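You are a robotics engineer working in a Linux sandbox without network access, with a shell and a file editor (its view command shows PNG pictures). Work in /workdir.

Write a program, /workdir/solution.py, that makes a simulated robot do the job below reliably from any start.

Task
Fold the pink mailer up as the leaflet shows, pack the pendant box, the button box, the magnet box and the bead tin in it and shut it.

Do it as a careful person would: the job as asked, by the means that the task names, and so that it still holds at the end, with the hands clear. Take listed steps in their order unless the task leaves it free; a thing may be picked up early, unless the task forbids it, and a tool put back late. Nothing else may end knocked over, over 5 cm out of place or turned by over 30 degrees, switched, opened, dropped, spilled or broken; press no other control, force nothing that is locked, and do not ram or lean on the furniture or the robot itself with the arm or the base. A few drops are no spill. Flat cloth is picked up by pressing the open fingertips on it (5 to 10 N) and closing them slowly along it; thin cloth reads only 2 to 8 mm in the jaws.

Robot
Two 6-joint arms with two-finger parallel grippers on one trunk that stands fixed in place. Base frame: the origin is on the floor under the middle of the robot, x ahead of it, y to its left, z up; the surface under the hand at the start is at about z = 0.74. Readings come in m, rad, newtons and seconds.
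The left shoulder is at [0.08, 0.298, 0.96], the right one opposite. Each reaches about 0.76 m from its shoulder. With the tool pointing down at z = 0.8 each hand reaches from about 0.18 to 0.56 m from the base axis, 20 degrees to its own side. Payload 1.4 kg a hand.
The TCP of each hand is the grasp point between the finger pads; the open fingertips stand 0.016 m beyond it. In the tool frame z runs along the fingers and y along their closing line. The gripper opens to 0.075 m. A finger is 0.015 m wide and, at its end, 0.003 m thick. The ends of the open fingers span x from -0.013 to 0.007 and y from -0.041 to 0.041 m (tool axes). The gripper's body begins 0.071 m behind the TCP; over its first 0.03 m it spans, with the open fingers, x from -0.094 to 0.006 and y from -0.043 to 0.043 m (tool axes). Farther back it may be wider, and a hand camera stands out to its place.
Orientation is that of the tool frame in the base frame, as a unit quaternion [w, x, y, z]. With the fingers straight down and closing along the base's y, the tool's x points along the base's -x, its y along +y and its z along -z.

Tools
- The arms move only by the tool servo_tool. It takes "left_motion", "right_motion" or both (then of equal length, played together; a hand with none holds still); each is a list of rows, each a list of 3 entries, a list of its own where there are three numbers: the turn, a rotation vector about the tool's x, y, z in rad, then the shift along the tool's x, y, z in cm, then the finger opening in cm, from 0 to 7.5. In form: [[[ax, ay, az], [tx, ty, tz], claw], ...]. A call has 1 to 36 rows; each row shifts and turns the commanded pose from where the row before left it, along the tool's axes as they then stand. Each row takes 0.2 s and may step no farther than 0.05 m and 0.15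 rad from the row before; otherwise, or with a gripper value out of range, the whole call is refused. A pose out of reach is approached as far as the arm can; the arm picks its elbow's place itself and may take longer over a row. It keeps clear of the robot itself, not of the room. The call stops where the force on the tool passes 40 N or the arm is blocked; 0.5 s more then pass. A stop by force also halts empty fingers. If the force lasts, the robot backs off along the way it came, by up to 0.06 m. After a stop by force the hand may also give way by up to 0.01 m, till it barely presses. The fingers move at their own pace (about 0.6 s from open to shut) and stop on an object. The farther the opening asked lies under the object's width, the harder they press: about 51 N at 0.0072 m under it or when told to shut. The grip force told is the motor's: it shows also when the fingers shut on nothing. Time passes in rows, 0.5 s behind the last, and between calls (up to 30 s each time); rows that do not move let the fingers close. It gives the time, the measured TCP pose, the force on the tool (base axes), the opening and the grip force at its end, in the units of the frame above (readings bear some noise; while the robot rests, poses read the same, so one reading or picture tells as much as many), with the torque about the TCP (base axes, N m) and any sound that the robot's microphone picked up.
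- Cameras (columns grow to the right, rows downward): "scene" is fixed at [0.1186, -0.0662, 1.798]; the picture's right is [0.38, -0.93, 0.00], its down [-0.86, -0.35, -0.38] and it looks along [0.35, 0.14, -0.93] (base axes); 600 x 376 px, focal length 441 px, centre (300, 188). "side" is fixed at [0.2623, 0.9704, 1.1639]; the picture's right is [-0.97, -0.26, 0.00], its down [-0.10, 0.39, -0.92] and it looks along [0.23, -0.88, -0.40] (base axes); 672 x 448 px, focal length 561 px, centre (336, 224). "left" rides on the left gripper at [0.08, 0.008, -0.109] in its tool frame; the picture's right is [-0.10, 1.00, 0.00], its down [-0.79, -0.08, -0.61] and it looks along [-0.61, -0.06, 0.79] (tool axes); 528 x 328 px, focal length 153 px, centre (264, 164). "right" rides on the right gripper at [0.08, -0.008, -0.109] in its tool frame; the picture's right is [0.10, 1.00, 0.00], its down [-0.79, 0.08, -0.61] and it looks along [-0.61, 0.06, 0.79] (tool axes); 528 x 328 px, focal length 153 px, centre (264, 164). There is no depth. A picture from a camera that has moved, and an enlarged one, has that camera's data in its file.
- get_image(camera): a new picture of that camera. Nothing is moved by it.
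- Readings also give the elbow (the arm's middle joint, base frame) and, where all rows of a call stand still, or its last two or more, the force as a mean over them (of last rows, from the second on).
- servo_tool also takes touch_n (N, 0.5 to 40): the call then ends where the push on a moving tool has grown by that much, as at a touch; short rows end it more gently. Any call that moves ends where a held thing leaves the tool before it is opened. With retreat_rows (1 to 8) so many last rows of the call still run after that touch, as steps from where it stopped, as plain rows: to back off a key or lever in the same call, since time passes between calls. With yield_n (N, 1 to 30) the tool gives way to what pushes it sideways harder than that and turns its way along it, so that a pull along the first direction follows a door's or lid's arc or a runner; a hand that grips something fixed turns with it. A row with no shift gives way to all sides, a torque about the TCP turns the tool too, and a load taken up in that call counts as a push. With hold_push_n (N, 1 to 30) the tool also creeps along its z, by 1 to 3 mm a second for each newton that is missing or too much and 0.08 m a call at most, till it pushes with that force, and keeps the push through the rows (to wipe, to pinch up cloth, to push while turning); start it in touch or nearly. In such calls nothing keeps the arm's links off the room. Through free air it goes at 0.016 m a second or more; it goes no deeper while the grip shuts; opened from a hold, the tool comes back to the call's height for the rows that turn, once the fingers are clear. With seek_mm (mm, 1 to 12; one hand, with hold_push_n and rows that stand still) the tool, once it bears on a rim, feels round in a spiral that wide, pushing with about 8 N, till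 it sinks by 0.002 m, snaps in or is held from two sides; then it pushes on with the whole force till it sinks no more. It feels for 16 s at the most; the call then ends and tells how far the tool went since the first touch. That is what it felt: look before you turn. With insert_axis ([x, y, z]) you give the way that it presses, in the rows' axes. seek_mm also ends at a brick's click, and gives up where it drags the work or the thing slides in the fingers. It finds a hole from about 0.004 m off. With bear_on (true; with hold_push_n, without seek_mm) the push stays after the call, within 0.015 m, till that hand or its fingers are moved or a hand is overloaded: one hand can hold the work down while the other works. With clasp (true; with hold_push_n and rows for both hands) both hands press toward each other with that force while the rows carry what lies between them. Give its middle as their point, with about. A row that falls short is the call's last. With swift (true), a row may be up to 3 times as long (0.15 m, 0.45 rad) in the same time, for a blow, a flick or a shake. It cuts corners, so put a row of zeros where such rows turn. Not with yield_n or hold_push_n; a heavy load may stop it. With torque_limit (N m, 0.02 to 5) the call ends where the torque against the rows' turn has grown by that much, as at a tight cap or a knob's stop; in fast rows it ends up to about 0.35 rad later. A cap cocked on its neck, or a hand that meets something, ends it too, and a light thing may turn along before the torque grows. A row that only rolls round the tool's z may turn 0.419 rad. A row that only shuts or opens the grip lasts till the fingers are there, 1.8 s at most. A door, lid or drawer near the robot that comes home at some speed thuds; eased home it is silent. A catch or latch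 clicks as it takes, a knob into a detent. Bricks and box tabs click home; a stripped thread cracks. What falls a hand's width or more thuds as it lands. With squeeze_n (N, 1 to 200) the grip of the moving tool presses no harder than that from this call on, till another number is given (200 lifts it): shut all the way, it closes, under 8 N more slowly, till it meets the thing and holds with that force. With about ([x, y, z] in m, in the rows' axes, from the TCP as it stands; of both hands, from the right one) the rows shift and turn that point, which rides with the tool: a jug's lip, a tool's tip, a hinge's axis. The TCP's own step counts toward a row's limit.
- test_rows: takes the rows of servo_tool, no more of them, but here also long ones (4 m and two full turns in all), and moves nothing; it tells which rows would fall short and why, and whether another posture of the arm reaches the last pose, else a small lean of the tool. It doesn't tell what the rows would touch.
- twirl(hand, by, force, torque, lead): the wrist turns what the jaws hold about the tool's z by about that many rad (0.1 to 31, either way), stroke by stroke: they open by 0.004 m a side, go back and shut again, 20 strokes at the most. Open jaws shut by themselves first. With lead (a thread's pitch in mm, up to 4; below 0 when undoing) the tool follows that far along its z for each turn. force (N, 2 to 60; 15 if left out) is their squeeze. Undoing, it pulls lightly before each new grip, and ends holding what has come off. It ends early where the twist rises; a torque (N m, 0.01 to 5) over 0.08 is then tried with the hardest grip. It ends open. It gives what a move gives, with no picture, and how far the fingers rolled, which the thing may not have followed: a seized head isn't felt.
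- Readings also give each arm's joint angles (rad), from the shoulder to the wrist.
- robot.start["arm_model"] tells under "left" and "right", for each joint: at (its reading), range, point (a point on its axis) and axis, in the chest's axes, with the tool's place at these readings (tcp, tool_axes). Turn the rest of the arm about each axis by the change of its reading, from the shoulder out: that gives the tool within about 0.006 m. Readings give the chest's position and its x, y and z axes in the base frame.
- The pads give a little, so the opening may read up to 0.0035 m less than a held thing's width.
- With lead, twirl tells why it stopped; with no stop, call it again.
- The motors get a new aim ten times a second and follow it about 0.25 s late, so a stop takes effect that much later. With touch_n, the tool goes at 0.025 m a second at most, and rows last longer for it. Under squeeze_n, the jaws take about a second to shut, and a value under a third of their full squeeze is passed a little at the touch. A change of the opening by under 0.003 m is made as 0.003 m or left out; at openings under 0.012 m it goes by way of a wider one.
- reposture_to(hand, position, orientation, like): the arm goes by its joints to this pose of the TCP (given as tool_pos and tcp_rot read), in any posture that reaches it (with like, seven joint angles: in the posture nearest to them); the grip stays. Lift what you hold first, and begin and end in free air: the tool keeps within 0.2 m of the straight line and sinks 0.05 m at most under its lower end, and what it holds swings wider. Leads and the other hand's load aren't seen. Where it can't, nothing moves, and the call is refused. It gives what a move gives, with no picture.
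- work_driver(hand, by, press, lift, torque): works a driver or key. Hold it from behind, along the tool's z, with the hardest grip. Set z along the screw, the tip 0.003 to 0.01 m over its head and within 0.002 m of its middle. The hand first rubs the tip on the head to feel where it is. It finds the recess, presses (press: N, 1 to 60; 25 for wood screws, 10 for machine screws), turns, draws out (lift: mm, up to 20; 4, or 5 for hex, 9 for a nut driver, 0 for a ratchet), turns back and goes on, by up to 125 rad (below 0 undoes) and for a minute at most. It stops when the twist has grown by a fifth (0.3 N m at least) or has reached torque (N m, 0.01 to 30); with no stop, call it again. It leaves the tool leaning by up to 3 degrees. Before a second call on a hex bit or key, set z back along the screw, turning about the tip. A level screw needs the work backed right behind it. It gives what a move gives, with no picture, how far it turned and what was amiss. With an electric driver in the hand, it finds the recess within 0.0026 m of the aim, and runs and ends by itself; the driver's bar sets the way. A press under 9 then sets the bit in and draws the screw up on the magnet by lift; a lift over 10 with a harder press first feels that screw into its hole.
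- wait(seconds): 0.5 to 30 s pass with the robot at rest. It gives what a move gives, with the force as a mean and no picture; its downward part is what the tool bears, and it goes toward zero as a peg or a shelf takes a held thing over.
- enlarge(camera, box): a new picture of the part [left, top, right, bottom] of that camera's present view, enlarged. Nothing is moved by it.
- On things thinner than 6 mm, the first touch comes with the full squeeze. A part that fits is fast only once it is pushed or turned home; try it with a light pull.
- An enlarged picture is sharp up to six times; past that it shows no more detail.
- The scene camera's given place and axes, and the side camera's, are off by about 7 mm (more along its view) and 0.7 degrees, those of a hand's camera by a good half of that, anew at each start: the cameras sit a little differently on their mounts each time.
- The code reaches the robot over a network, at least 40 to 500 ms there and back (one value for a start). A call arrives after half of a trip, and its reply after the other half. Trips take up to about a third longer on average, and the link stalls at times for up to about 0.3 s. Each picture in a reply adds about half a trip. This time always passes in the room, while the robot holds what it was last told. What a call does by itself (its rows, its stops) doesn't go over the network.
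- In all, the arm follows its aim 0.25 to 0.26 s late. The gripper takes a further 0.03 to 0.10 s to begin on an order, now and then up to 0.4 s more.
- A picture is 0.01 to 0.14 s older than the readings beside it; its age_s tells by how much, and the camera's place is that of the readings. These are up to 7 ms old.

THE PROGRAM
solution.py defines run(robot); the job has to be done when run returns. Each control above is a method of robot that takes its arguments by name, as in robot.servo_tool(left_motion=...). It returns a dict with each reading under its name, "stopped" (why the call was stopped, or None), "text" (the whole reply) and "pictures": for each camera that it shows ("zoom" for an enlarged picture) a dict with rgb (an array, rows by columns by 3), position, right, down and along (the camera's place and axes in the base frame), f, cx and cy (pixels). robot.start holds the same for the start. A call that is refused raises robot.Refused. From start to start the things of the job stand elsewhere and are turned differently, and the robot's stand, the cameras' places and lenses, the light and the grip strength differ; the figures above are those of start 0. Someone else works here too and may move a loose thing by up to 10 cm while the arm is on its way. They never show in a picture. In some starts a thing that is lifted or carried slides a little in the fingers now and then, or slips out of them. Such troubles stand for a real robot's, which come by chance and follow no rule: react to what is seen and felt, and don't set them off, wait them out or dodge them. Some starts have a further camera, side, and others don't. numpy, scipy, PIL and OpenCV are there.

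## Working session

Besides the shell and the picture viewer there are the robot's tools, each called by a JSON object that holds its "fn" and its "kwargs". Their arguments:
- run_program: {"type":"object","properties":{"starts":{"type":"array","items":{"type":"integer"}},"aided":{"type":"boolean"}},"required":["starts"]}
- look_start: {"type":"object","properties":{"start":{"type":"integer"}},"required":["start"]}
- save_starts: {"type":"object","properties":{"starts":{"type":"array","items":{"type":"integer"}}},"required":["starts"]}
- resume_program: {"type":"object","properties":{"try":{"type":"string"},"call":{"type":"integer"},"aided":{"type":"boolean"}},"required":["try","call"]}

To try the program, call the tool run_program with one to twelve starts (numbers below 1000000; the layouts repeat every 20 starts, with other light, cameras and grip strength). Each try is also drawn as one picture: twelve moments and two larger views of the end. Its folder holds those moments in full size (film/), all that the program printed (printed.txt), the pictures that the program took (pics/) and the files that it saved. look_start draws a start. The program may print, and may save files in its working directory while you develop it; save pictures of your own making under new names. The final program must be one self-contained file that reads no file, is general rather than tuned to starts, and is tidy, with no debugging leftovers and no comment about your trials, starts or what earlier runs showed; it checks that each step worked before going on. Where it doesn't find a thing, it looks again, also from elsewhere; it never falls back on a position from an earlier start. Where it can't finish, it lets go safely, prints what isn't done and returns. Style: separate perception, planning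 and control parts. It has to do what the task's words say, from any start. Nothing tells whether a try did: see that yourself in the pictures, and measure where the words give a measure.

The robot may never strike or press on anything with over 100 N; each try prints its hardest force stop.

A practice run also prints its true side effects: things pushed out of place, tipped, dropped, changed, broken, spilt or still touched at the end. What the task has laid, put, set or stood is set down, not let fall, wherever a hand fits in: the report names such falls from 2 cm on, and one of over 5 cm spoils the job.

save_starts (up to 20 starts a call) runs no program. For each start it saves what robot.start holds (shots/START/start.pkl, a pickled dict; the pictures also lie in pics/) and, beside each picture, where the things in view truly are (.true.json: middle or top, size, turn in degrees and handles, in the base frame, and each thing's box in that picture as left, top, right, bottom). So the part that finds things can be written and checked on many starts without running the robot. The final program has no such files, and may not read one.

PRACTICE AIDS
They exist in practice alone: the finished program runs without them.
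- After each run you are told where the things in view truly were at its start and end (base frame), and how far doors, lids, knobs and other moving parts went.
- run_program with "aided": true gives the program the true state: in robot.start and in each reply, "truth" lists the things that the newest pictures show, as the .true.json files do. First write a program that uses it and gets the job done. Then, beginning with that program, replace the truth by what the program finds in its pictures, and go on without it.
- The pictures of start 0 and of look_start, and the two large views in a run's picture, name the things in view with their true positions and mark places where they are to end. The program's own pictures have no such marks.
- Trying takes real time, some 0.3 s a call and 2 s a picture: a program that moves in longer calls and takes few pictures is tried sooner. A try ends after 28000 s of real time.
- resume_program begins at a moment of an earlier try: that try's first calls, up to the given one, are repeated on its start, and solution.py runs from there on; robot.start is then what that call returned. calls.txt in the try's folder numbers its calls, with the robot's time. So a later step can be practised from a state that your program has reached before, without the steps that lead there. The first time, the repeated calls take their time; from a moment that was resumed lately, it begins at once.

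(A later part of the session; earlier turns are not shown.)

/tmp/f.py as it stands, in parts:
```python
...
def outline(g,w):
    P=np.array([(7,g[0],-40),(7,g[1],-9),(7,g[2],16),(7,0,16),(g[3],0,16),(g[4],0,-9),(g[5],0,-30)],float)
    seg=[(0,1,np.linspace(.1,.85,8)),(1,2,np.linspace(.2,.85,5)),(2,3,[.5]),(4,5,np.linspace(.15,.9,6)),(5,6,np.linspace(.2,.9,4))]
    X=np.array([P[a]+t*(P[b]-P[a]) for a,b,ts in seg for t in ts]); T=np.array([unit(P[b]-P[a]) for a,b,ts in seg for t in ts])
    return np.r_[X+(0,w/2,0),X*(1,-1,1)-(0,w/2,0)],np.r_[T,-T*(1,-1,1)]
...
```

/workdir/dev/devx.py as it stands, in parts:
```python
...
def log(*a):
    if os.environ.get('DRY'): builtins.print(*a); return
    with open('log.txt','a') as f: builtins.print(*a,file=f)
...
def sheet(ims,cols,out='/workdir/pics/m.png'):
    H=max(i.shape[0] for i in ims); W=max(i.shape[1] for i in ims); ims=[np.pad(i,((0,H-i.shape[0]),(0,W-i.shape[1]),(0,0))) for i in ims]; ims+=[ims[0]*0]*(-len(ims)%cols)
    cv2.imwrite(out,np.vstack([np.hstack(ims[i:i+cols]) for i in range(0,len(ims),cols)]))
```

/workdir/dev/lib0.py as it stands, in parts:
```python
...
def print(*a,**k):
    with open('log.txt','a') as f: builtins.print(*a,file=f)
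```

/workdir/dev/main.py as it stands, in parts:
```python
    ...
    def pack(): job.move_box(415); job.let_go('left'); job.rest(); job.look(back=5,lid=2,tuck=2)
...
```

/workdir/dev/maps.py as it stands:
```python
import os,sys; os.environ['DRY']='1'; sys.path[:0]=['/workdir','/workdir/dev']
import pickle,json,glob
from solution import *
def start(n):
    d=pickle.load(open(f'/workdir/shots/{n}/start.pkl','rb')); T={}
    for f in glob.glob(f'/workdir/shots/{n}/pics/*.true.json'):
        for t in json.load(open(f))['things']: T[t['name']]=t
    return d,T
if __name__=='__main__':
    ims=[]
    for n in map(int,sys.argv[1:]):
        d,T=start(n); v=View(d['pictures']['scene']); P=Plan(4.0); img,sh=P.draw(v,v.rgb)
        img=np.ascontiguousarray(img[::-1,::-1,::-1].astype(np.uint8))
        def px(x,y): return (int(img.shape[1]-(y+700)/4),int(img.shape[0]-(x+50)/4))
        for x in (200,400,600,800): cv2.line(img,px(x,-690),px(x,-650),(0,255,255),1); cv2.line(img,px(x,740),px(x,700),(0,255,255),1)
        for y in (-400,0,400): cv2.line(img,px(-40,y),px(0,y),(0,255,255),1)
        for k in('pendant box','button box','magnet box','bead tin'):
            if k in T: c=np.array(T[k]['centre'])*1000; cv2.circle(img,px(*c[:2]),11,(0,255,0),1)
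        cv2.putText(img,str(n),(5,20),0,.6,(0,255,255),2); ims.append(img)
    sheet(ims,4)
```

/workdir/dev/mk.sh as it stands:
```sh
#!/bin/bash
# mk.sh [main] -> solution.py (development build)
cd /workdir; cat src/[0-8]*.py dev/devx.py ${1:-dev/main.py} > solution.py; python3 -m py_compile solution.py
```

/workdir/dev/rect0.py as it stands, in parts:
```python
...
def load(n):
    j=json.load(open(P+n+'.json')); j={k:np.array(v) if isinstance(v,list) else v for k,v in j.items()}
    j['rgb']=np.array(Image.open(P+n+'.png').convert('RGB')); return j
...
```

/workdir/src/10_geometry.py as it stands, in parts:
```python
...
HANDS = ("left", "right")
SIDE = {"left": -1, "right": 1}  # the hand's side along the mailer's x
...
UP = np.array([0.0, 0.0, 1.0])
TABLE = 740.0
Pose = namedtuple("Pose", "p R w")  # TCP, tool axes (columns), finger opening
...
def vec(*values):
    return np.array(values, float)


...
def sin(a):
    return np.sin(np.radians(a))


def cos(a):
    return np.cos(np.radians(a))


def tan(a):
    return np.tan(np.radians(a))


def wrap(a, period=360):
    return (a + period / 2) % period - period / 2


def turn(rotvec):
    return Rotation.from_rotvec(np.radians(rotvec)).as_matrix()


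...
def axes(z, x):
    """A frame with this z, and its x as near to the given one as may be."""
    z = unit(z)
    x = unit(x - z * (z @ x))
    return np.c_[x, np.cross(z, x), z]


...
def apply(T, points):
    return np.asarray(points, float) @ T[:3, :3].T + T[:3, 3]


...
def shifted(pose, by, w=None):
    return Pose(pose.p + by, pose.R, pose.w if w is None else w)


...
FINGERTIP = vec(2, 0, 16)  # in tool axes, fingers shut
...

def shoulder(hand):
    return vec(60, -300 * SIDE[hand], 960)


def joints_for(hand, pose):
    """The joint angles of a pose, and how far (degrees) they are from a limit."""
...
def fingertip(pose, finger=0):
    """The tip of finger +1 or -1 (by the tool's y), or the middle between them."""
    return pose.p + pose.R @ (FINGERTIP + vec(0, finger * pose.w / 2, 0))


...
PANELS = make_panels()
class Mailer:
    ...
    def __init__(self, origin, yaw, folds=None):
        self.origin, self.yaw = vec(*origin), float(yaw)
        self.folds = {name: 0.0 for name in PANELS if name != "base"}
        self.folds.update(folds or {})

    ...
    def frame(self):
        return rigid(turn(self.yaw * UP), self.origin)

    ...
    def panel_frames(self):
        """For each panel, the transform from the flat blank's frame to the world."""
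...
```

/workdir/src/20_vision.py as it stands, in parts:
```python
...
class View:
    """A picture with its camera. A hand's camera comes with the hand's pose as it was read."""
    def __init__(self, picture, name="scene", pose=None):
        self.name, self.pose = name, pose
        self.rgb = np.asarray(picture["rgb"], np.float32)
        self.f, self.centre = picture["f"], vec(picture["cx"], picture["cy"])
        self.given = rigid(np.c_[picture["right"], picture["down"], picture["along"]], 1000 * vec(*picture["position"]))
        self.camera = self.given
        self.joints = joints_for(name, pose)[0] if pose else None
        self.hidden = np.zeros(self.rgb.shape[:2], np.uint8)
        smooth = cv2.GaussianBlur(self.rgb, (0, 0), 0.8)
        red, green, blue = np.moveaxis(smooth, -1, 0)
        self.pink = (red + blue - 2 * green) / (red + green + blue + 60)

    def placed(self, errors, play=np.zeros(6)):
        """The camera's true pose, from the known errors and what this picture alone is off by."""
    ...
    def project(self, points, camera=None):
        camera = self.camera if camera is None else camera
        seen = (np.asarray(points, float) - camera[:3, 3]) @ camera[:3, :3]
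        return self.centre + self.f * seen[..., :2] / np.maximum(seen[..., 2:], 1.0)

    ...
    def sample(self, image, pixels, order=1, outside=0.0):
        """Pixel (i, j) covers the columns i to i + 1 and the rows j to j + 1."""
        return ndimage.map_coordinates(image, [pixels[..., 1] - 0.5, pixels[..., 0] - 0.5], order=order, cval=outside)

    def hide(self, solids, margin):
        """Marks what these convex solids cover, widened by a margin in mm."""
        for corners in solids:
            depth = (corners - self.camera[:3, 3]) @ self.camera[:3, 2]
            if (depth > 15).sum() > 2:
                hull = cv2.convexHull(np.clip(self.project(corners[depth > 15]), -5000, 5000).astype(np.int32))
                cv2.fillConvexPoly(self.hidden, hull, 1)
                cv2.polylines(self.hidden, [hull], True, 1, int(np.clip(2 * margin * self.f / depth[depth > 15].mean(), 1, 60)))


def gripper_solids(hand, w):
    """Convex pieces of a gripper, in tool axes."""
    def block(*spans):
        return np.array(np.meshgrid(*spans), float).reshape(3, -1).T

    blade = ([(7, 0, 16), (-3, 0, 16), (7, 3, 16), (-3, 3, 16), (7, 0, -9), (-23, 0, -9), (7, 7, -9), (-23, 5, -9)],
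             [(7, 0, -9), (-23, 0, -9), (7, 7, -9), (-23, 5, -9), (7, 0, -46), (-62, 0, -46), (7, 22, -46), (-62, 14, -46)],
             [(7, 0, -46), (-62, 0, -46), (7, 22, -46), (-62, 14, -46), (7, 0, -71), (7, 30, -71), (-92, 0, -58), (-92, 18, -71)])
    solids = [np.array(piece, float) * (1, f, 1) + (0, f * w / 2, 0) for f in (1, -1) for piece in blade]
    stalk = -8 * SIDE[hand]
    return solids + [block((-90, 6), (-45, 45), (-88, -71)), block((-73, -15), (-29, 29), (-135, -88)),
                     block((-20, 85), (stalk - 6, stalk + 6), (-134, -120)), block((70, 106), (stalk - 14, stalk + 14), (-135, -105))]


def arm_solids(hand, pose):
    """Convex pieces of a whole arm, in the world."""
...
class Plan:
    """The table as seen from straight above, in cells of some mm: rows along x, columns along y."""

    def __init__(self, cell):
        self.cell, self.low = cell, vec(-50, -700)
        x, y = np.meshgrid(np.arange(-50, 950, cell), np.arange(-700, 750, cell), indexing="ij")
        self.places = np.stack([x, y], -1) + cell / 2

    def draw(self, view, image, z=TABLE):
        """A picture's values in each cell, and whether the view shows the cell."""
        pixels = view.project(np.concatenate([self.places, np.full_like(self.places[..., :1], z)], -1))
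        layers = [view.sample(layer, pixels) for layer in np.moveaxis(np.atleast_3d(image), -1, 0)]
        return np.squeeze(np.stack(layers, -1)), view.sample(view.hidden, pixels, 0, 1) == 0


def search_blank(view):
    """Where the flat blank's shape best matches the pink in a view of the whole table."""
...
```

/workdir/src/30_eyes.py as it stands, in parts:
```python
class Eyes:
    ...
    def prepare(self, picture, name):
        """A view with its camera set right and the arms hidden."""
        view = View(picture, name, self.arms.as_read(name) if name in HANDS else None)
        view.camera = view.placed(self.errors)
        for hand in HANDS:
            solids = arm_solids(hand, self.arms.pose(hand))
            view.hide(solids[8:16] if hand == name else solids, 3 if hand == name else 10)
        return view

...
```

View /workdir/pics/m.png

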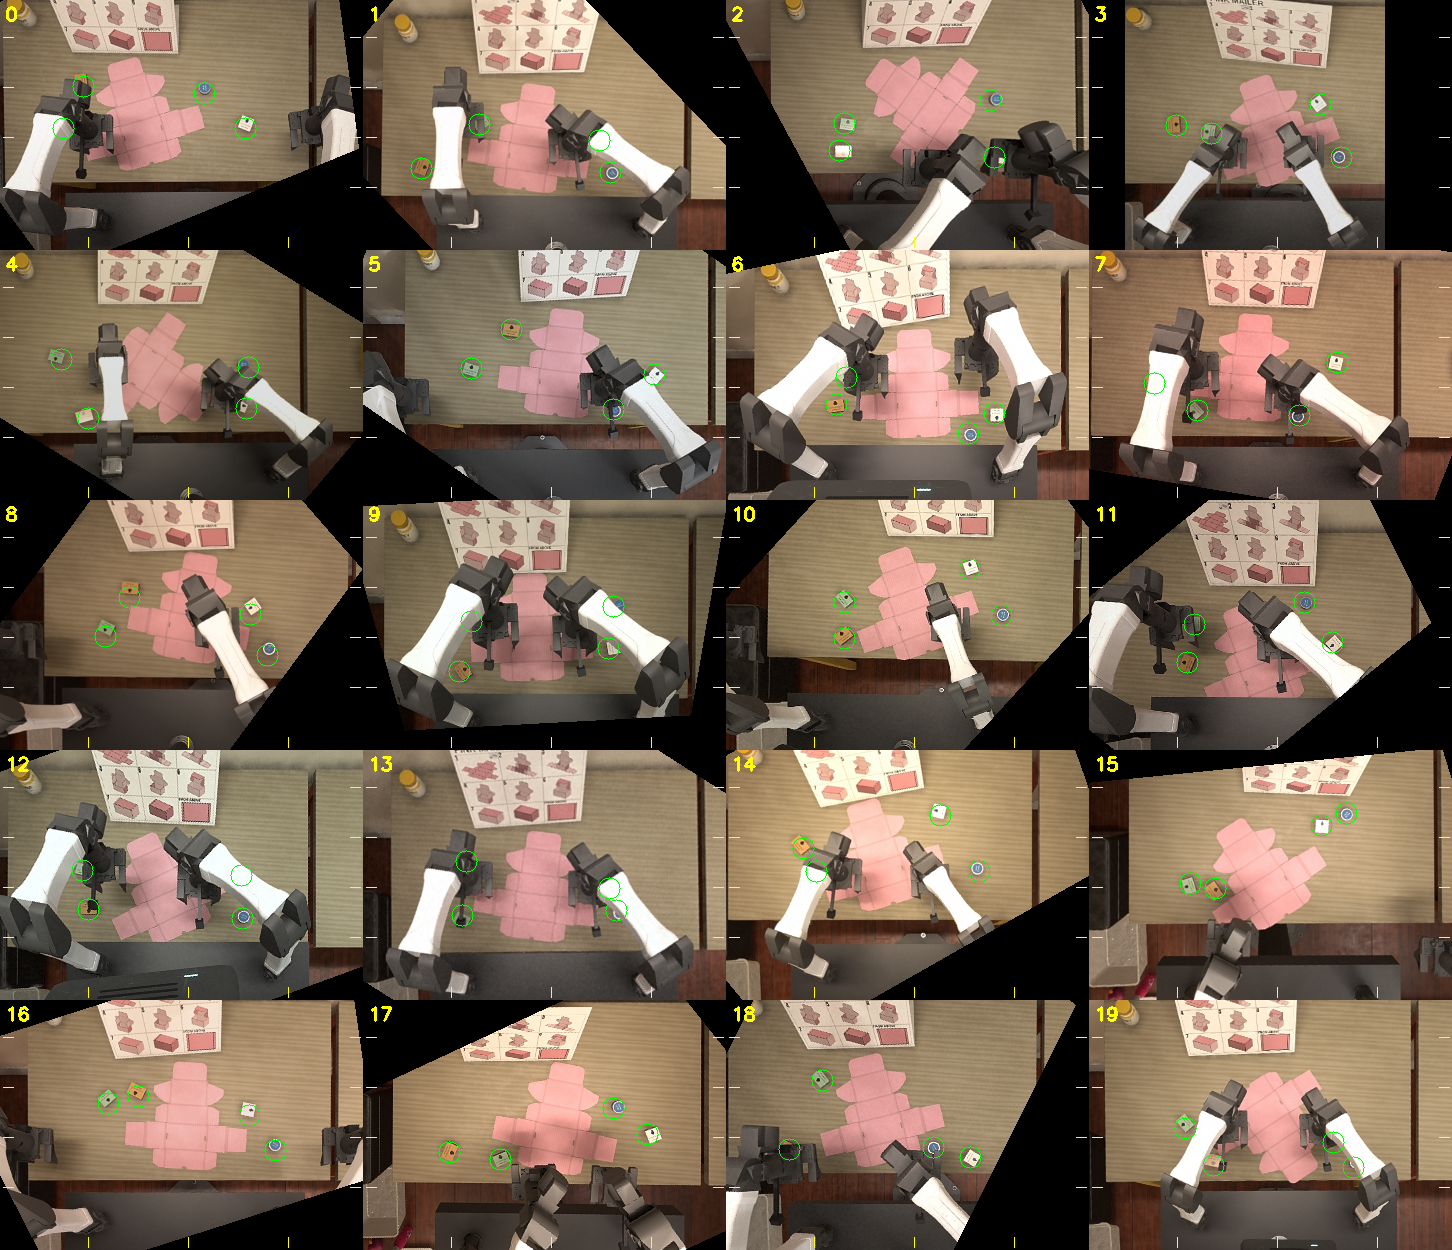

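```bash
cd /workdir && python3 - <<'E'
import sys; sys.path[:0]=['/workdir/dev']
from maps import *
ims=[]
for n in range(20):
    d,T=start(n)
    if n==0: print(T['pink mailer inside'], [ (k,T[k].get('size')) for k in T if 'box' in k or 'tin' in k]); print(sorted(d.keys()))
    print(n,np.array(d['pictures']['scene']['position'])*1000,d['pictures']['scene']['f'],d['pictures']['scene']['rgb'].shape,'L',np.array(d['left_tool_pos'])*1000,'R',np.array(d['right_tool_pos'])*1000)
    for cam in ('scene','left','right'):
        v=View(d['pictures'][cam])
        f=glob.glob(f'/workdir/shots/{n}/pics/*{cam}.true.json')[0]
        for t in json.load(open(f))['things']:
            if t['name'] in('pendant box','button box','magnet box','bead tin'):
                c=np.array(t['centre'])*1000; u=v.project(c); z=(c-v.camera[:3,3])@v.camera[:3,2]; h=65*v.f/z
                M=np.array([[45/h,0,45-u[0]*45/h],[0,45/h,45-u[1]*45/h]]); ims.append((t['name'],cam!='scene',cv2.warpAffine(v.rgb[...,::-1].astype(np.uint8),M,(90,90),flags=cv2.INTER_CUBIC)))
ims.sort(key=lambda a:a[:2]); sheet([i[2] for i in ims],16)
E
```

```text
{'name': 'pink mailer inside', 'top': [0.408, 0.181, 0.743], 'size': [0.122, 0.076], 'yaw': -75.0} [('pendant box', [0.064, 0.046, 0.016]), ('button box', [0.058, 0.044, 0.016]), ('magnet box', [0.05, 0.05, 0.016]), ('bead tin', [0.048, 0.048, 0.016])]
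['arm_model', 'chest axes', 'chest position', 'left_contact_force', 'left_elbow', 'left_grip_force', 'left_grip_width', 'left_joint angles', 'left_moment', 'left_tcp_rot', 'left_tool_pos', 'pictures', 'right_contact_force', 'right_elbow', 'right_grip_force', 'right_grip_width', 'right_joint angles', 'right_moment', 'right_tcp_rot', 'right_tool_pos', 'stopped', 'text', 'time']
0 [ 118.6  -66.2 1798. ] 440.6 (376, 600, 3) L [290.2 268.6 951.5] R [ 302.9 -385.1  949.5]
1 [ 147.1  175.7 1849.5] 378.6 (376, 600, 3) L [328.9 308.  994. ] R [273.   -9.  951.9]
2 [ 368.1  304.7 1699.4] 332.3 (376, 600, 3) L [261.9  77.2 994.8] R [ 296.9 -151.4 1009.9]
3 [ 391.6 -164.1 2133.5] 516.5 (376, 600, 3) L [307.  130.5 951.8] R [ 307.5 -130.2  995.7]
4 [ 154.8  346.4 2106.6] 516.5 (376, 600, 3) L [363.2 309.8 952.8] R [269.  -47.  952.7]
5 [ 191.9   96.8 1802.2] 341.1 (376, 600, 3) L [273.  442.  979.7] R [ 307.1 -131.3  951.9]
6 [  27.6  -50.3 1750.6] 352.2 (376, 600, 3) L [306.3 132.9 951.8] R [ 349.  -185.1  951.7]
7 [ 130.2   89.  1770. ] 393.5 (376, 600, 3) L [ 311.2  242.3 1025.7] R [273.7 -14.7 952.7]
8 [ 183.5 -228.6 1796.4] 433.5 (376, 600, 3) L [261.5 466.7 951.8] R [ 297.8 -150.5 1005.9]
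9 [  69.9   13.1 1715.5] 473.8 (376, 600, 3) L [290.8 165.4 988.4] R [271.4 -38.3 952.7]
10 [ 129.5 -315.5 2095.6] 516.5 (376, 600, 3) L [ 263.8  460.8 1017.7] R [ 348.1 -184.9  951.9]
11 [ 132.7  -99.6 1700.5] 436.3 (376, 600, 3) L [317.8 272.8 951.6] R [270.8 -38.6 974.4]
12 [  37.9  -42.3 1742.3] 348.6 (376, 600, 3) L [316.5 236.9 952.5] R [270.  -46.2 974.6]
13 [ 236.2   19.3 1797.8] 284.3 (376, 600, 3) L [353.  243.8 951.8] R [ 318.8 -100.1  951.8]
14 [ 174.4 -114.3 2137.1] 516.5 (376, 600, 3) L [341.1 200.2 977.6] R [325.1 -81.3 951.9]
15 [ 726.1   45.8 1819.2] 409.5 (376, 600, 3) L [299.1 150.3 976.6] R [ 270.  -446.9 1000.8]
16 [ 192.7  -64.7 1827.4] 443.8 (376, 600, 3) L [265.5 460.5 951.8] R [ 257.7 -468.3 1010.2]
17 [ 703.6  177.9 1746.8] 388.9 (376, 600, 3) L [314.1 110.3 952.1] R [ 311.8 -117.3  974. ]
18 [ 340.  -115.  1761.5] 362.6 (376, 600, 3) L [ 274.4  283.2 1016.2] R [267.5 -51.8 951.9]
19 [  90.    27.4 2173.7] 516.5 (376, 600, 3) L [ 294.2  157.  1021.3] R [ 308.7 -127.7  953. ]
```

View /workdir/pics/m.png

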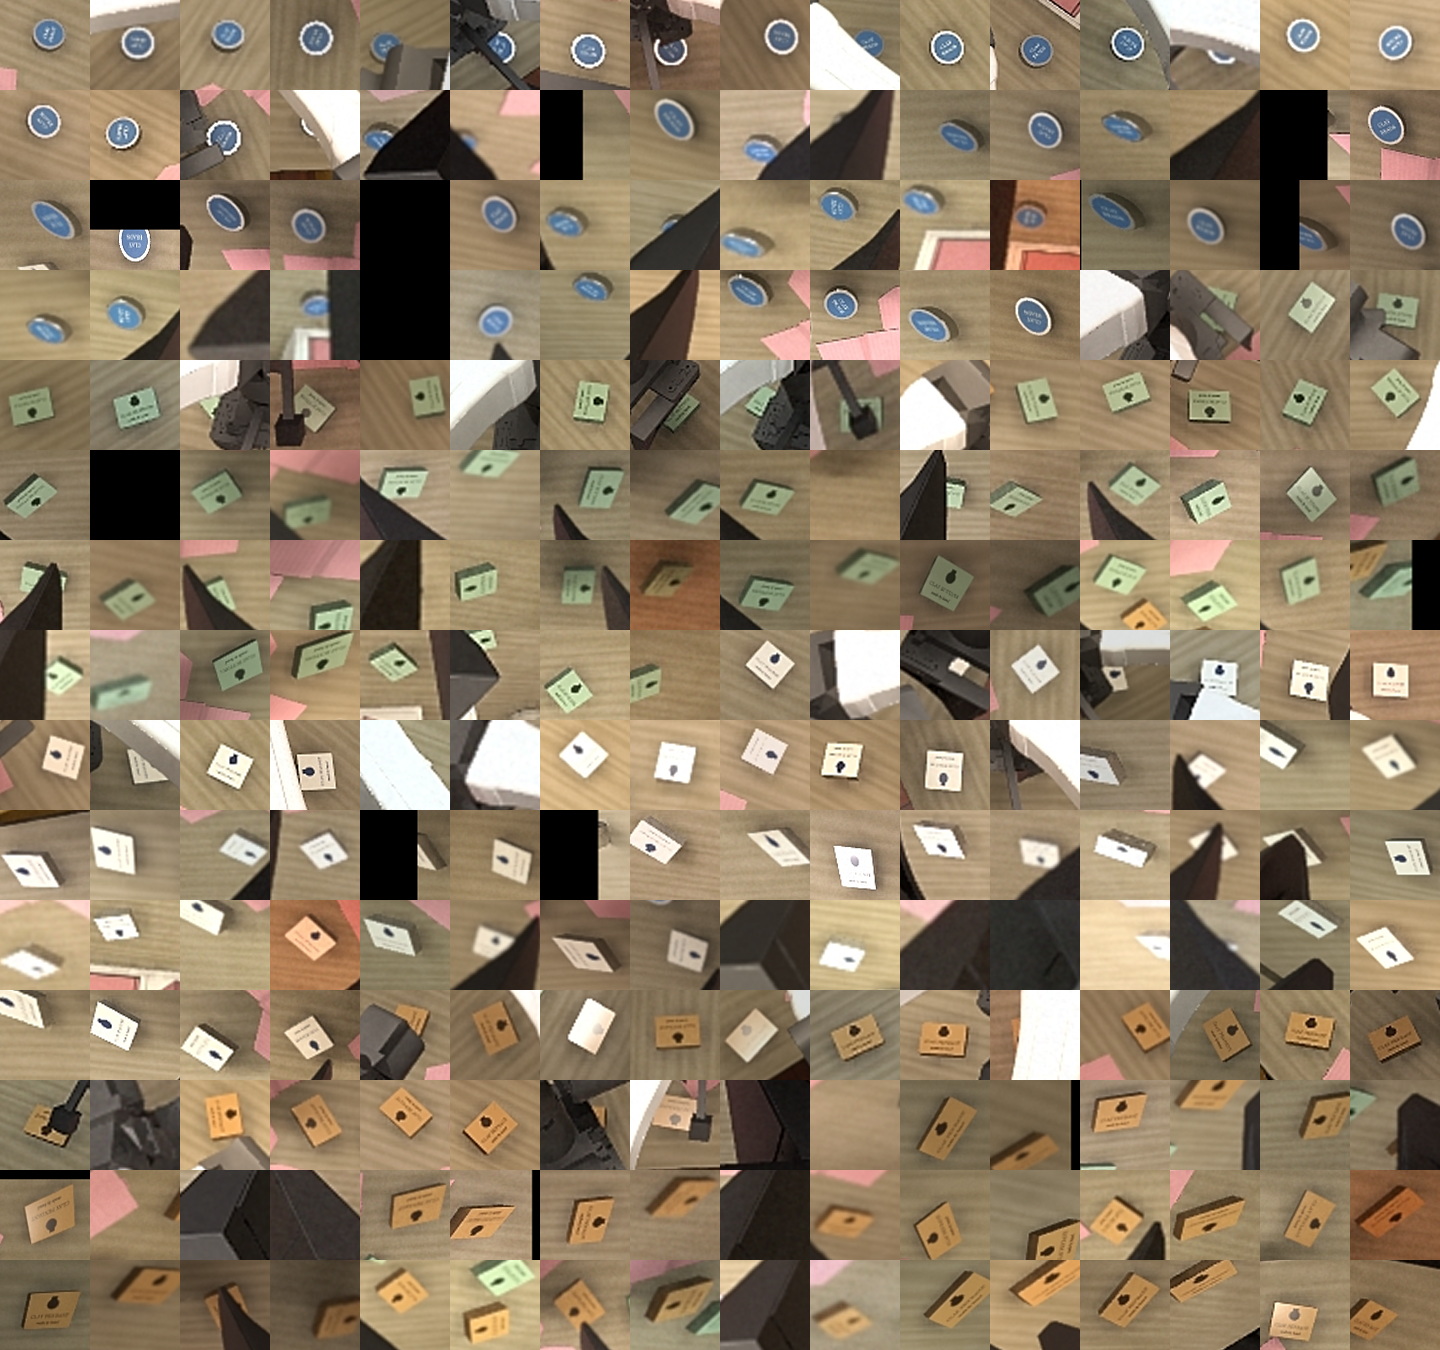

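```bash
cd /workdir && cat > src/25_table.py <<'E'


def oddness(view, plan, box):
    """How unlike the bare table each cell looks (over 1: it is something else), and which cells tell that."""
    colour, shown = plan.draw(view, view.colour)
    shown &= plan.draw(view, covered(view, box, 8))[0] == 0
    x, y = np.moveaxis((plan.places - box.origin[:2]) / 400, -1, 0)
    terms = np.stack([np.ones_like(x), x, y, x * x, x * y, y * y], -1)
    model = np.median(colour[shown & (np.abs(x - 0.1) < 0.35) & (np.abs(y) < 1.1)], 0)
    for reach in (0.4, 0.5, 0.7, 1, 1, None):
        light = (colour - model).mean(-1)
        tint = np.linalg.norm(colour - model - light[..., None], axis=-1)
        odd = np.linalg.norm([tint / 0.09, np.maximum(light, 0) / 0.25, np.minimum(light, 0) / 0.7], axis=0)
        if reach:
            wood = shown & (odd < 0.8) & (light > -0.25) & (np.abs(x - 0.1) < reach) & (np.abs(y) < 1.4)
            model = terms @ np.linalg.lstsq(terms[wood], colour[wood], rcond=None)[0]
    return odd, shown


def covered(view, box, margin):
    """The pixels that the mailer covers, widened by a margin in mm."""
    frames = box.panel_frames()
    return view.silhouette([apply(frames[name], np.c_[panel.outline, 0 * panel.outline[:, 0]]) for name, panel in PANELS.items()], margin)
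E
python3 - <<'E'
p='/workdir/src/20_vision.py'; s=open(p).read()
s=s.replace('''        self.pink = (red + blue - 2 * green) / (red + green + blue + 60)
''','''        self.pink = (red + blue - 2 * green) / (red + green + blue + 60)
        self.colour = np.log(smooth + 20)
''')
a=s.index("    def hide(self, solids, margin):"); b=s.index("def gripper_solids")
s=s[:a]+'''    def silhouette(self, solids, margin):
        """Marks what these convex solids cover, widened by a margin in mm."""
        mask = np.zeros_like(self.hidden)
        for corners in solids:
            depth = (corners - self.camera[:3, 3]) @ self.camera[:3, 2]
            if (depth > 15).sum() > 2:
                hull = cv2.convexHull(np.clip(self.project(corners[depth > 15]), -5000, 5000).astype(np.int32))
                cv2.fillConvexPoly(mask, hull, 1)
                if margin:
                    cv2.polylines(mask, [hull], True, 1, int(np.clip(2 * margin * self.f / depth[depth > 15].mean(), 1, 60)))
        return mask


'''+s[b:]
open(p,'w').write(s)
p='/workdir/src/30_eyes.py'; s=open(p).read()
s=s.replace("view.hide(solids[8:16] if hand == name else solids, 3 if hand == name else 10)","view.hidden |= view.silhouette(solids[8:16], 3) if hand == name else view.silhouette(solids, 10)")
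open(p,'w').write(s)
E
dev/mk.sh; cat > dev/t1.py <<'E'
import sys; sys.path[:0]=['/workdir/dev']
from maps import *
def scene(n):
    d,T=start(n); v=View(d['pictures']['scene'])
    for h in HANDS:
        w,x,y,z=d[h+'_tcp_rot']; v.hidden|=v.silhouette(arm_solids(h,Pose(1000*vec(*d[h+'_tool_pos']),Rotation.from_quat([x,y,z,w]).as_matrix(),75.)),25)
    b=search_blank(v); return v,b,T
if __name__=='__main__':
    ims=[]
    for n in range(20):
        v,b,T=scene(n); P=Plan(4.0); odd,sh=oddness(v,P,b)
        img=np.repeat(np.clip(odd*110,0,255)[...,None],3,2); img[odd>1]*=(.3,1,1); img[~sh]=(120,40,0); img=np.ascontiguousarray(img[::-1,::-1].astype(np.uint8)); cv2.putText(img,str(n),(5,20),0,.6,(0,0,255),2); ims.append(img)
    sheet(ims,4)
E
time python3 dev/t1.py
```

```text
real	0m6.012s
user	0m7.922s
sys	0m0.088s
```

View /workdir/pics/m.png

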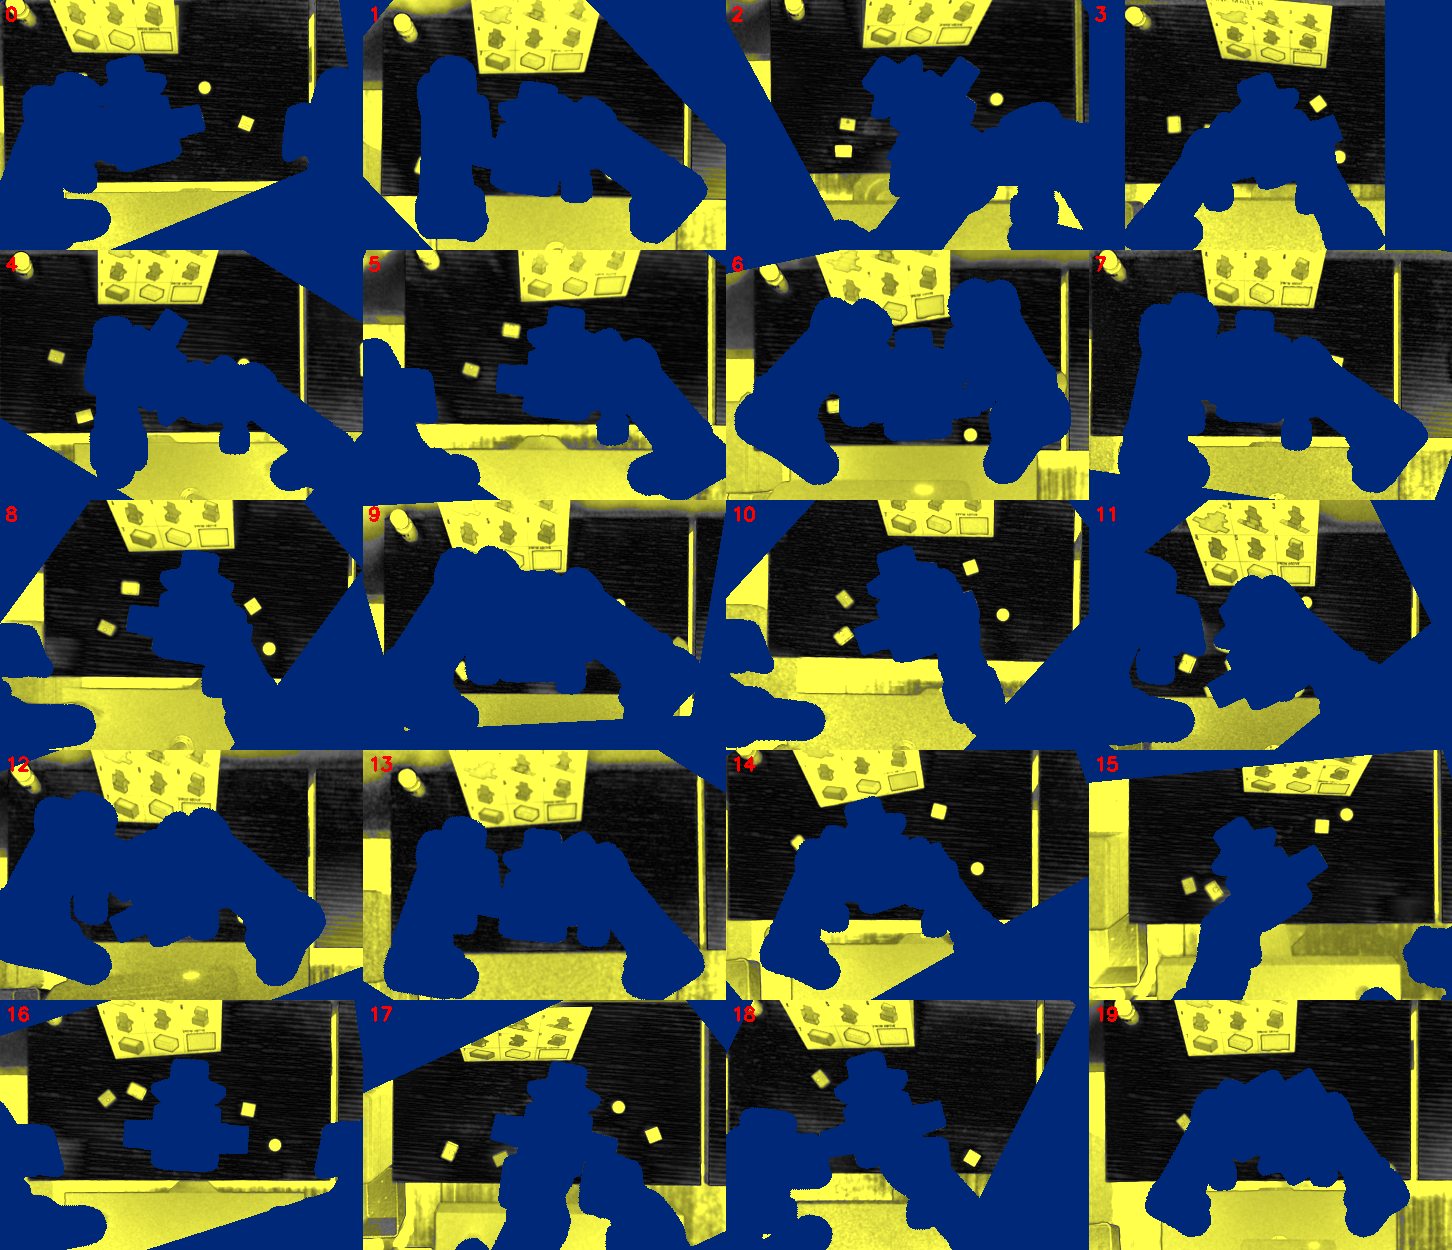

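```bash
cd /workdir && python3 - <<'E'
p='/workdir/src/10_geometry.py'; s=open(p).read()
s+='''

# ---- the things to pack, in the order of the task: length and width of each. They are all equally high.

ITEMS = {"pendant box": (64, 46), "button box": (58, 44), "magnet box": (50, 50), "bead tin": (48, 48)}
ITEM_HEIGHT, TIN_LABEL = 16.0, 41.0

Item = namedtuple("Item", "name xy yaw score")
'''
open(p,'w').write(s)
E
cat >> src/25_table.py <<'E'


def top_outline(name):
    """Points round an item's top, or the round tin's label, and the way outward at each."""
    if name == "bead tin":
        outward = np.array([(cos(t), sin(t)) for t in np.arange(32) * 360 / 32])
        return outward * TIN_LABEL / 2, outward
    sides = vec((1, 0), (0, 1), (-1, 0), (0, -1))
    points = [(out + share * out[::-1]) * ITEMS[name] / 2 for out in sides for share in np.linspace(-0.8, 0.8, 8)]
    return np.array(points), np.repeat(sides, 8, 0)


def fit_item(view, name, near, reach, z=TABLE + ITEM_HEIGHT):
    """Where within reach of near the item's top fits best: one colour all round inside its outline, others outside."""
    half = reach + 50
    plan = Plan(0.5, near - half, near + half)
    colour, shown = plan.draw(view, view.colour, z)
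    points, outward = top_outline(name)
    best = Item(name, near, 0.0, 0.0)
    for span, step, swing, gap in ((reach, 2.5, np.arange(-90, 90, 6), 3.0), (3, 0.5, np.arange(-6, 6.1, 1.5), 1.5)):
        shifts = np.arange(-span, span + 0.1, step)
        centres = best.xy + np.stack(np.meshgrid(shifts, shifts), -1).reshape(-1, 2)
        found = []
        for yaw in [0.0] if name == "bead tin" else best.yaw + swing:
            rings = np.array([points - gap * outward, points + gap * outward]) @ turn(yaw * UP)[:2, :2].T
            cells = plan.cells(centres[:, None] + rings[:, None])
            (inside, outside), weight = colour[cells], shown[cells].all(0)
            own = (inside * weight[..., None]).sum(1, keepdims=True) / np.maximum(weight.sum(1), 1)[:, None, None]
            contrast = np.linalg.norm(outside - own, axis=-1) - np.linalg.norm(inside - own, axis=-1)
            scores = (np.tanh(contrast / 0.2) * weight).sum(1) / (0.7 * weight.sum(1) + 0.3 * len(points))
            found.append(Item(name, centres[scores.argmax()], yaw, scores.max()))
        best = max(found, key=lambda item: item.score)
    return best
E
python3 - <<'E'
p='/workdir/src/20_vision.py'; s=open(p).read()
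a=s.index("    def __init__(self, cell):\n        self.cell, self.low"); b=s.index("    def draw(self, view")
s=s[:a]+'''    def __init__(self, cell, low=(-50, -700), high=(950, 750)):
        self.cell, self.low = cell, vec(*low)
        self.places = np.stack(np.meshgrid(*[np.arange(a, b, cell) for a, b in zip(low, high)], indexing="ij"), -1) + cell / 2

    def cells(self, points):
        return tuple(np.moveaxis(((points - self.low) / self.cell).astype(int), -1, 0))

'''+s[b:]
open(p,'w').write(s)
E
dev/mk.sh; cat > dev/t2.py <<'E'
import sys,time; sys.path[:0]=['/workdir/dev']
from maps import *
def crop(v,it,c,z=756):
    P=Plan(1.3,c-58.5,c+58.5); img=np.ascontiguousarray(P.draw(v,v.rgb,z)[0][...,::-1].astype(np.uint8))
    pts=top_outline(it.name)[0]@turn(it.yaw*UP)[:2,:2].T+it.xy
    for q in (pts-P.low)/1.3:
        if 0<=q.min() and q.max()<90: img[int(q[0]),int(q[1])]=(0,0,255)
    cv2.putText(img,'%.2f'%it.score,(1,10),0,.35,(255,255,255),1); return img
if __name__=='__main__':
  ims=[]; t0=time.time()
  for n in range(20):
    d,T=start(n)
    for cam in ('scene','left','right'):
        v=View(d['pictures'][cam])
        for h in HANDS:
            w,x,y,z=d[h+'_tcp_rot']; s=arm_solids(h,Pose(1000*vec(*d[h+'_tool_pos']),Rotation.from_quat([x,y,z,w]).as_matrix(),75.)); v.hidden|=v.silhouette(s[8:16],3) if h==cam else v.silhouette(s,10)
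        for k in ITEMS:
            if k not in T: continue
            c=np.array(T[k]['centre'])*1000
            if v.sample(v.hidden,v.project(c[None]),0,1)[0] or cam!='scene' and np.linalg.norm(c-v.camera[:3,3])>420: continue
            F=[fit_item(v,m,c[:2],30) for m in ITEMS]; it=F[list(ITEMS).index(k)]; b=max(F,key=lambda i:i.score); im=crop(v,it,c[:2])
            if b.name!=k: cv2.putText(im,b.name[:3]+'%.2f'%b.score,(1,86),0,.35,(0,255,255),1)
            ims.append((k,cam!='scene',im))
  print((time.time()-t0)/len(ims)/4); ims.sort(key=lambda a:a[:2]); sheet([i[2] for i in ims],15)
E
python3 dev/t2.py
```

```text
0.09683458264483961
```

View /workdir/pics/m.png

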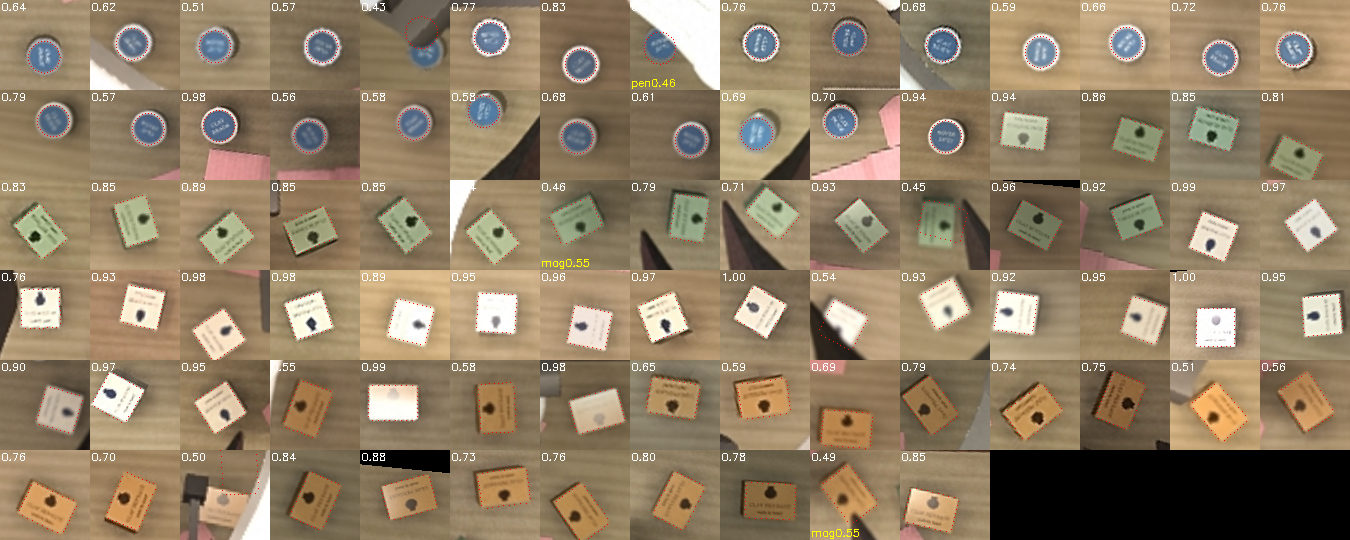

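```bash
cd /workdir && cat >> src/35_plan.py <<'E'


# ---- the things to pack. These places are in the base frame.

LEAN = 26.0  # with which the wedge of the fingers fits between the front wall and the lid


def over_table(hand, x, y, z, lean, forward, roll):
    """An open hand, y to its own side and z over the table, that leans to that side and has its camera rolled to it."""
    s = SIDE[hand]
    return Pose(vec(x, -s * y, TABLE + z), axes((tan(forward), s * tan(lean), -1), (-cos(roll), -s * sin(roll), 0)), 75.0)


def on_item(xy, heading, lean, z=TABLE + 3.5, w=75.0):
    """A hand that points down and toward the heading, with its fingertips either side of an item."""
    ahead = vec(cos(heading), sin(heading), 0)
    R = axes(ahead * sin(lean) - UP * cos(lean), -ahead)
    return Pose(vec(*xy, z) - R @ FINGERTIP, R, w)


def leeway(hand, pose):
    """How far a pose is from the arm's limits and from the robot's stand. Under 0 it can't be taken."""
    points = np.concatenate(arm_solids(hand, pose)[4:])
    stand = np.maximum(points[:, 0] - STAND_FRONT, points[:, 2] - STAND_TOP).min()
    return min(joints_for(hand, pose)[1] - 3, stand / 2)


def plan_grasp(hand, item, others, leans):
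    """The heading, lean and width of the handiest grasp, or None."""
    radial = np.degrees(np.arctan2(*(item.xy - shoulder(hand)[:2])[::-1]))
    grasps = []
    for k in range(12 if item.name == "bead tin" else 4):
        heading = wrap(radial + 30 * k if item.name == "bead tin" else item.yaw + 90 * k)
        width = ITEMS[item.name][1 - k % 2]
        for lean in leans:
            pose = on_item(item.xy, heading, lean)
            room = min(leeway(hand, shifted(pose, z * UP)) for z in (0, 50))
            gap = min([np.linalg.norm(fingertip(pose, f)[:2] - other.xy) for f in (1, -1) for other in others] + [50])
            if room > 0:
                cost = abs(wrap(heading - radial)) / 45 + (width - 44) / 16 + (lean - LEAN) / 12 + max(10 - room, 0) / 5 + (50 - gap) / 4
                grasps.append((cost, heading, lean, width))
    return min(grasps)[1:] if grasps else None
E
python3 - <<'E'
p='/workdir/src/10_geometry.py'; s=open(p).read()
s=s.replace("\n\n\ndef shoulder(hand):","\nSTAND_FRONT, STAND_TOP = 180.0, 920.0  # the robot keeps its hands out of the space behind and below these\n\n\ndef shoulder(hand):")
open(p,'w').write(s)
E
dev/mk.sh; cat > dev/t3.py <<'E'
import sys,time; sys.path[:0]=['/workdir/dev']
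from maps import *
A=[start(n) for n in range(20)]
for n,(d,T) in enumerate(A):
    I=[Item(k,np.array(T[k]['centre'][:2])*1000,T[k]['yaw'],1) for k in ITEMS]; o='%2d'%n
    for it in I:
        h='left' if it.xy[1]>0 else 'right'; g=plan_grasp(h,it,[j for j in I if j is not it],(26,32,38))
        o+=' | %3.0f,%4.0f '%tuple(it.xy)+('h%4.0f L%d w%d m%2.0f'%(*g,leeway(h,on_item(it.xy,*g[:2]))) if g else 'NONE')
    print(o)
P=Plan(10.,(200,-450),(720,540))
def cover(st):
    out=[]
    for d,T in A:
        v=View(d['pictures']['scene'])
        for h in HANDS: v.hidden|=v.silhouette(arm_solids(h,over_table(h,*st)),10)
        Q=Plan(10.,(150,-500),(770,590)); out.append(ndimage.binary_erosion(Q.draw(v,v.pink)[1],iterations=4)[5:-5,5:-5])
    return np.array(out)
S=[(230,500,200,0,0,30),(200,520,160,0,0,60),(250,540,130,-10,0,60),(330,110,170,10,0,0),(290,120,130,15,0,70),(260,110,150,25,0,70),(450,130,120,15,0,80),(420,460,170,0,10,0),(250,300,200,0,0,0),(480,300,170,0,20,0)]
C=[cover(s) for s in S]
for s,c in zip(S,C): print(s,'%.2f'%c.mean(),['%.0f'%leeway(h,over_table(h,*s)) for h in HANDS])
import itertools
for r in (2,3):
    print(sorted([(round(float(np.any([C[i] for i in c],0).mean()),3),c) for c in itertools.combinations(range(len(S)),r)])[-4:])
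E
python3 dev/t3.py
```

```text
 0 | 603, 420 h   7 L26 w46 m22 | 437, 498 h  53 L26 w58 m62 | 436,-228 h -22 L26 w50 m50 | 577, -66 h  24 L26 w48 m16
 1 | 278, 519 h  70 L26 w64 m10 | 452, 287 h -60 L26 w44 m54 | 390,-192 h  33 L26 w50 m36 | 259,-237 h 108 L26 w48 m 6
 2 | 348, 298 h  89 L26 w46 m17 | 456, 280 h  -8 L26 w58 m51 | 321,-323 h  78 L26 w50 m23 | 549,-307 h  -1 L26 w48 m55
 3 | 447, 404 h   3 L26 w46 m53 | 418, 262 h  -9 L26 w44 m40 | 533,-173 h  37 L26 w50 m52 | 320,-257 h -51 L26 w48 m11
 4 | 276, 398 h 105 L26 w46 m15 | 514, 508 h  72 L26 w44 m38 | 318,-232 h  67 L26 w50 m26 | 479,-243 h   8 L26 w48 m59
 5 | 632, 160 h  -8 L32 w64 m18 | 475, 319 h -17 L26 w58 m58 | 453,-412 h -43 L26 w50 m57 | 314,-251 h  71 L26 w48 m27
 6 | 331, 310 h -82 L26 w46 m22 | 439, 269 h  50 L26 w44 m56 | 295,-321 h -90 L26 w50 m20 | 217,-218 NONE
 7 | 417, 489 h   4 L26 w46 m38 | 310, 318 h -47 L26 w58 m 8 | 502,-240 h -13 L26 w50 m67 | 289, -89 h  73 L26 w48 m16
 8 | 561, 236 h  -4 L26 w64 m47 | 403, 330 h  65 L26 w44 m48 | 493,-251 h  35 L26 w50 m65 | 327,-318 h  56 L26 w48 m27
 9 | 263, 366 NONE | 464, 319 h  28 L26 w44 m56 | 356,-230 h  10 L26 w50 m 9 | 523,-250 h   6 L26 w48 m67
10 | 395, 279 h -52 L26 w46 m42 | 541, 277 h  41 L26 w44 m49 | 673,-220 h  20 L38 w50 m15 | 489,-350 h  -7 L26 w48 m61
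11 | 299, 359 h  68 L26 w64 m19 | 454, 330 h   1 L26 w44 m51 | 379,-221 h  41 L26 w50 m36 | 541,-109 h  22 L26 w48 m41
12 | 312, 400 h  89 L26 w46 m32 | 467, 423 h  77 L26 w44 m53 | 450,-215 h -26 L26 w50 m57 | 278,-217 h  81 L26 w48 m12
13 | 504, 339 h  22 L26 w46 m67 | 289, 355 h  61 L26 w44 m 6 | 396,-234 h -17 L26 w50 m28 | 308,-262 h  69 L26 w48 m25
14 | 557, 443 h  41 L26 w46 m38 | 466, 389 h  61 L26 w44 m64 | 689,-107 NONE | 463,-260 h   6 L26 w48 m54
15 | 395, 248 h  34 L26 w46 m35 | 416, 346 h  17 L26 w44 m38 | 648,-179 h  -4 L32 w50 m11 | 695,-277 h   2 L38 w48 m 8
16 | 564, 199 h -26 L26 w64 m42 | 535, 317 h -50 L26 w44 m48 | 490,-245 h -11 L26 w50 m63 | 350,-351 h -40 L26 w48 m17
17 | 340, 407 h -23 L26 w46 m 5 | 312, 204 h -66 L26 w44 m25 | 411,-385 h  22 L26 w50 m40 | 518,-250 h   6 L26 w48 m69
18 | 351, 499 h -27 L26 w46 m13 | 630, 367 h  38 L32 w44 m19 | 322,-225 h  59 L26 w50 m25 | 361, -76 h  37 L26 w48 m25
19 | 289, 254 h  78 L26 w46 m15 | 438, 367 h  40 L26 w44 m51 | 379,-226 h  36 L26 w50 m33 | 279,-307 h  88 L26 w48 m14
(230, 500, 200, 0, 0, 30) 0.97 ['12', '12']
(200, 520, 160, 0, 0, 60) 0.97 ['-9', '-9']
(250, 540, 130, -10, 0, 60) 0.96 ['8', '8']
(330, 110, 170, 10, 0, 0) 0.47 ['28', '28']
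(290, 120, 130, 15, 0, 70) 0.61 ['22', '22']
(260, 110, 150, 25, 0, 70) 0.66 ['11', '11']
(450, 130, 120, 15, 0, 80) 0.44 ['29', '29']
(420, 460, 170, 0, 10, 0) 0.91 ['27', '27']
(250, 300, 200, 0, 0, 0) 0.76 ['18', '18']
(480, 300, 170, 0, 20, 0) 0.65 ['40', '40']
[(0.979, (1, 6)), (0.98, (0, 4)), (0.98, (0, 5)), (0.98, (1, 5))]
[(0.981, (0, 2, 5)), (0.981, (0, 4, 6)), (0.981, (0, 5, 6)), (0.981, (0, 5, 7))]
```

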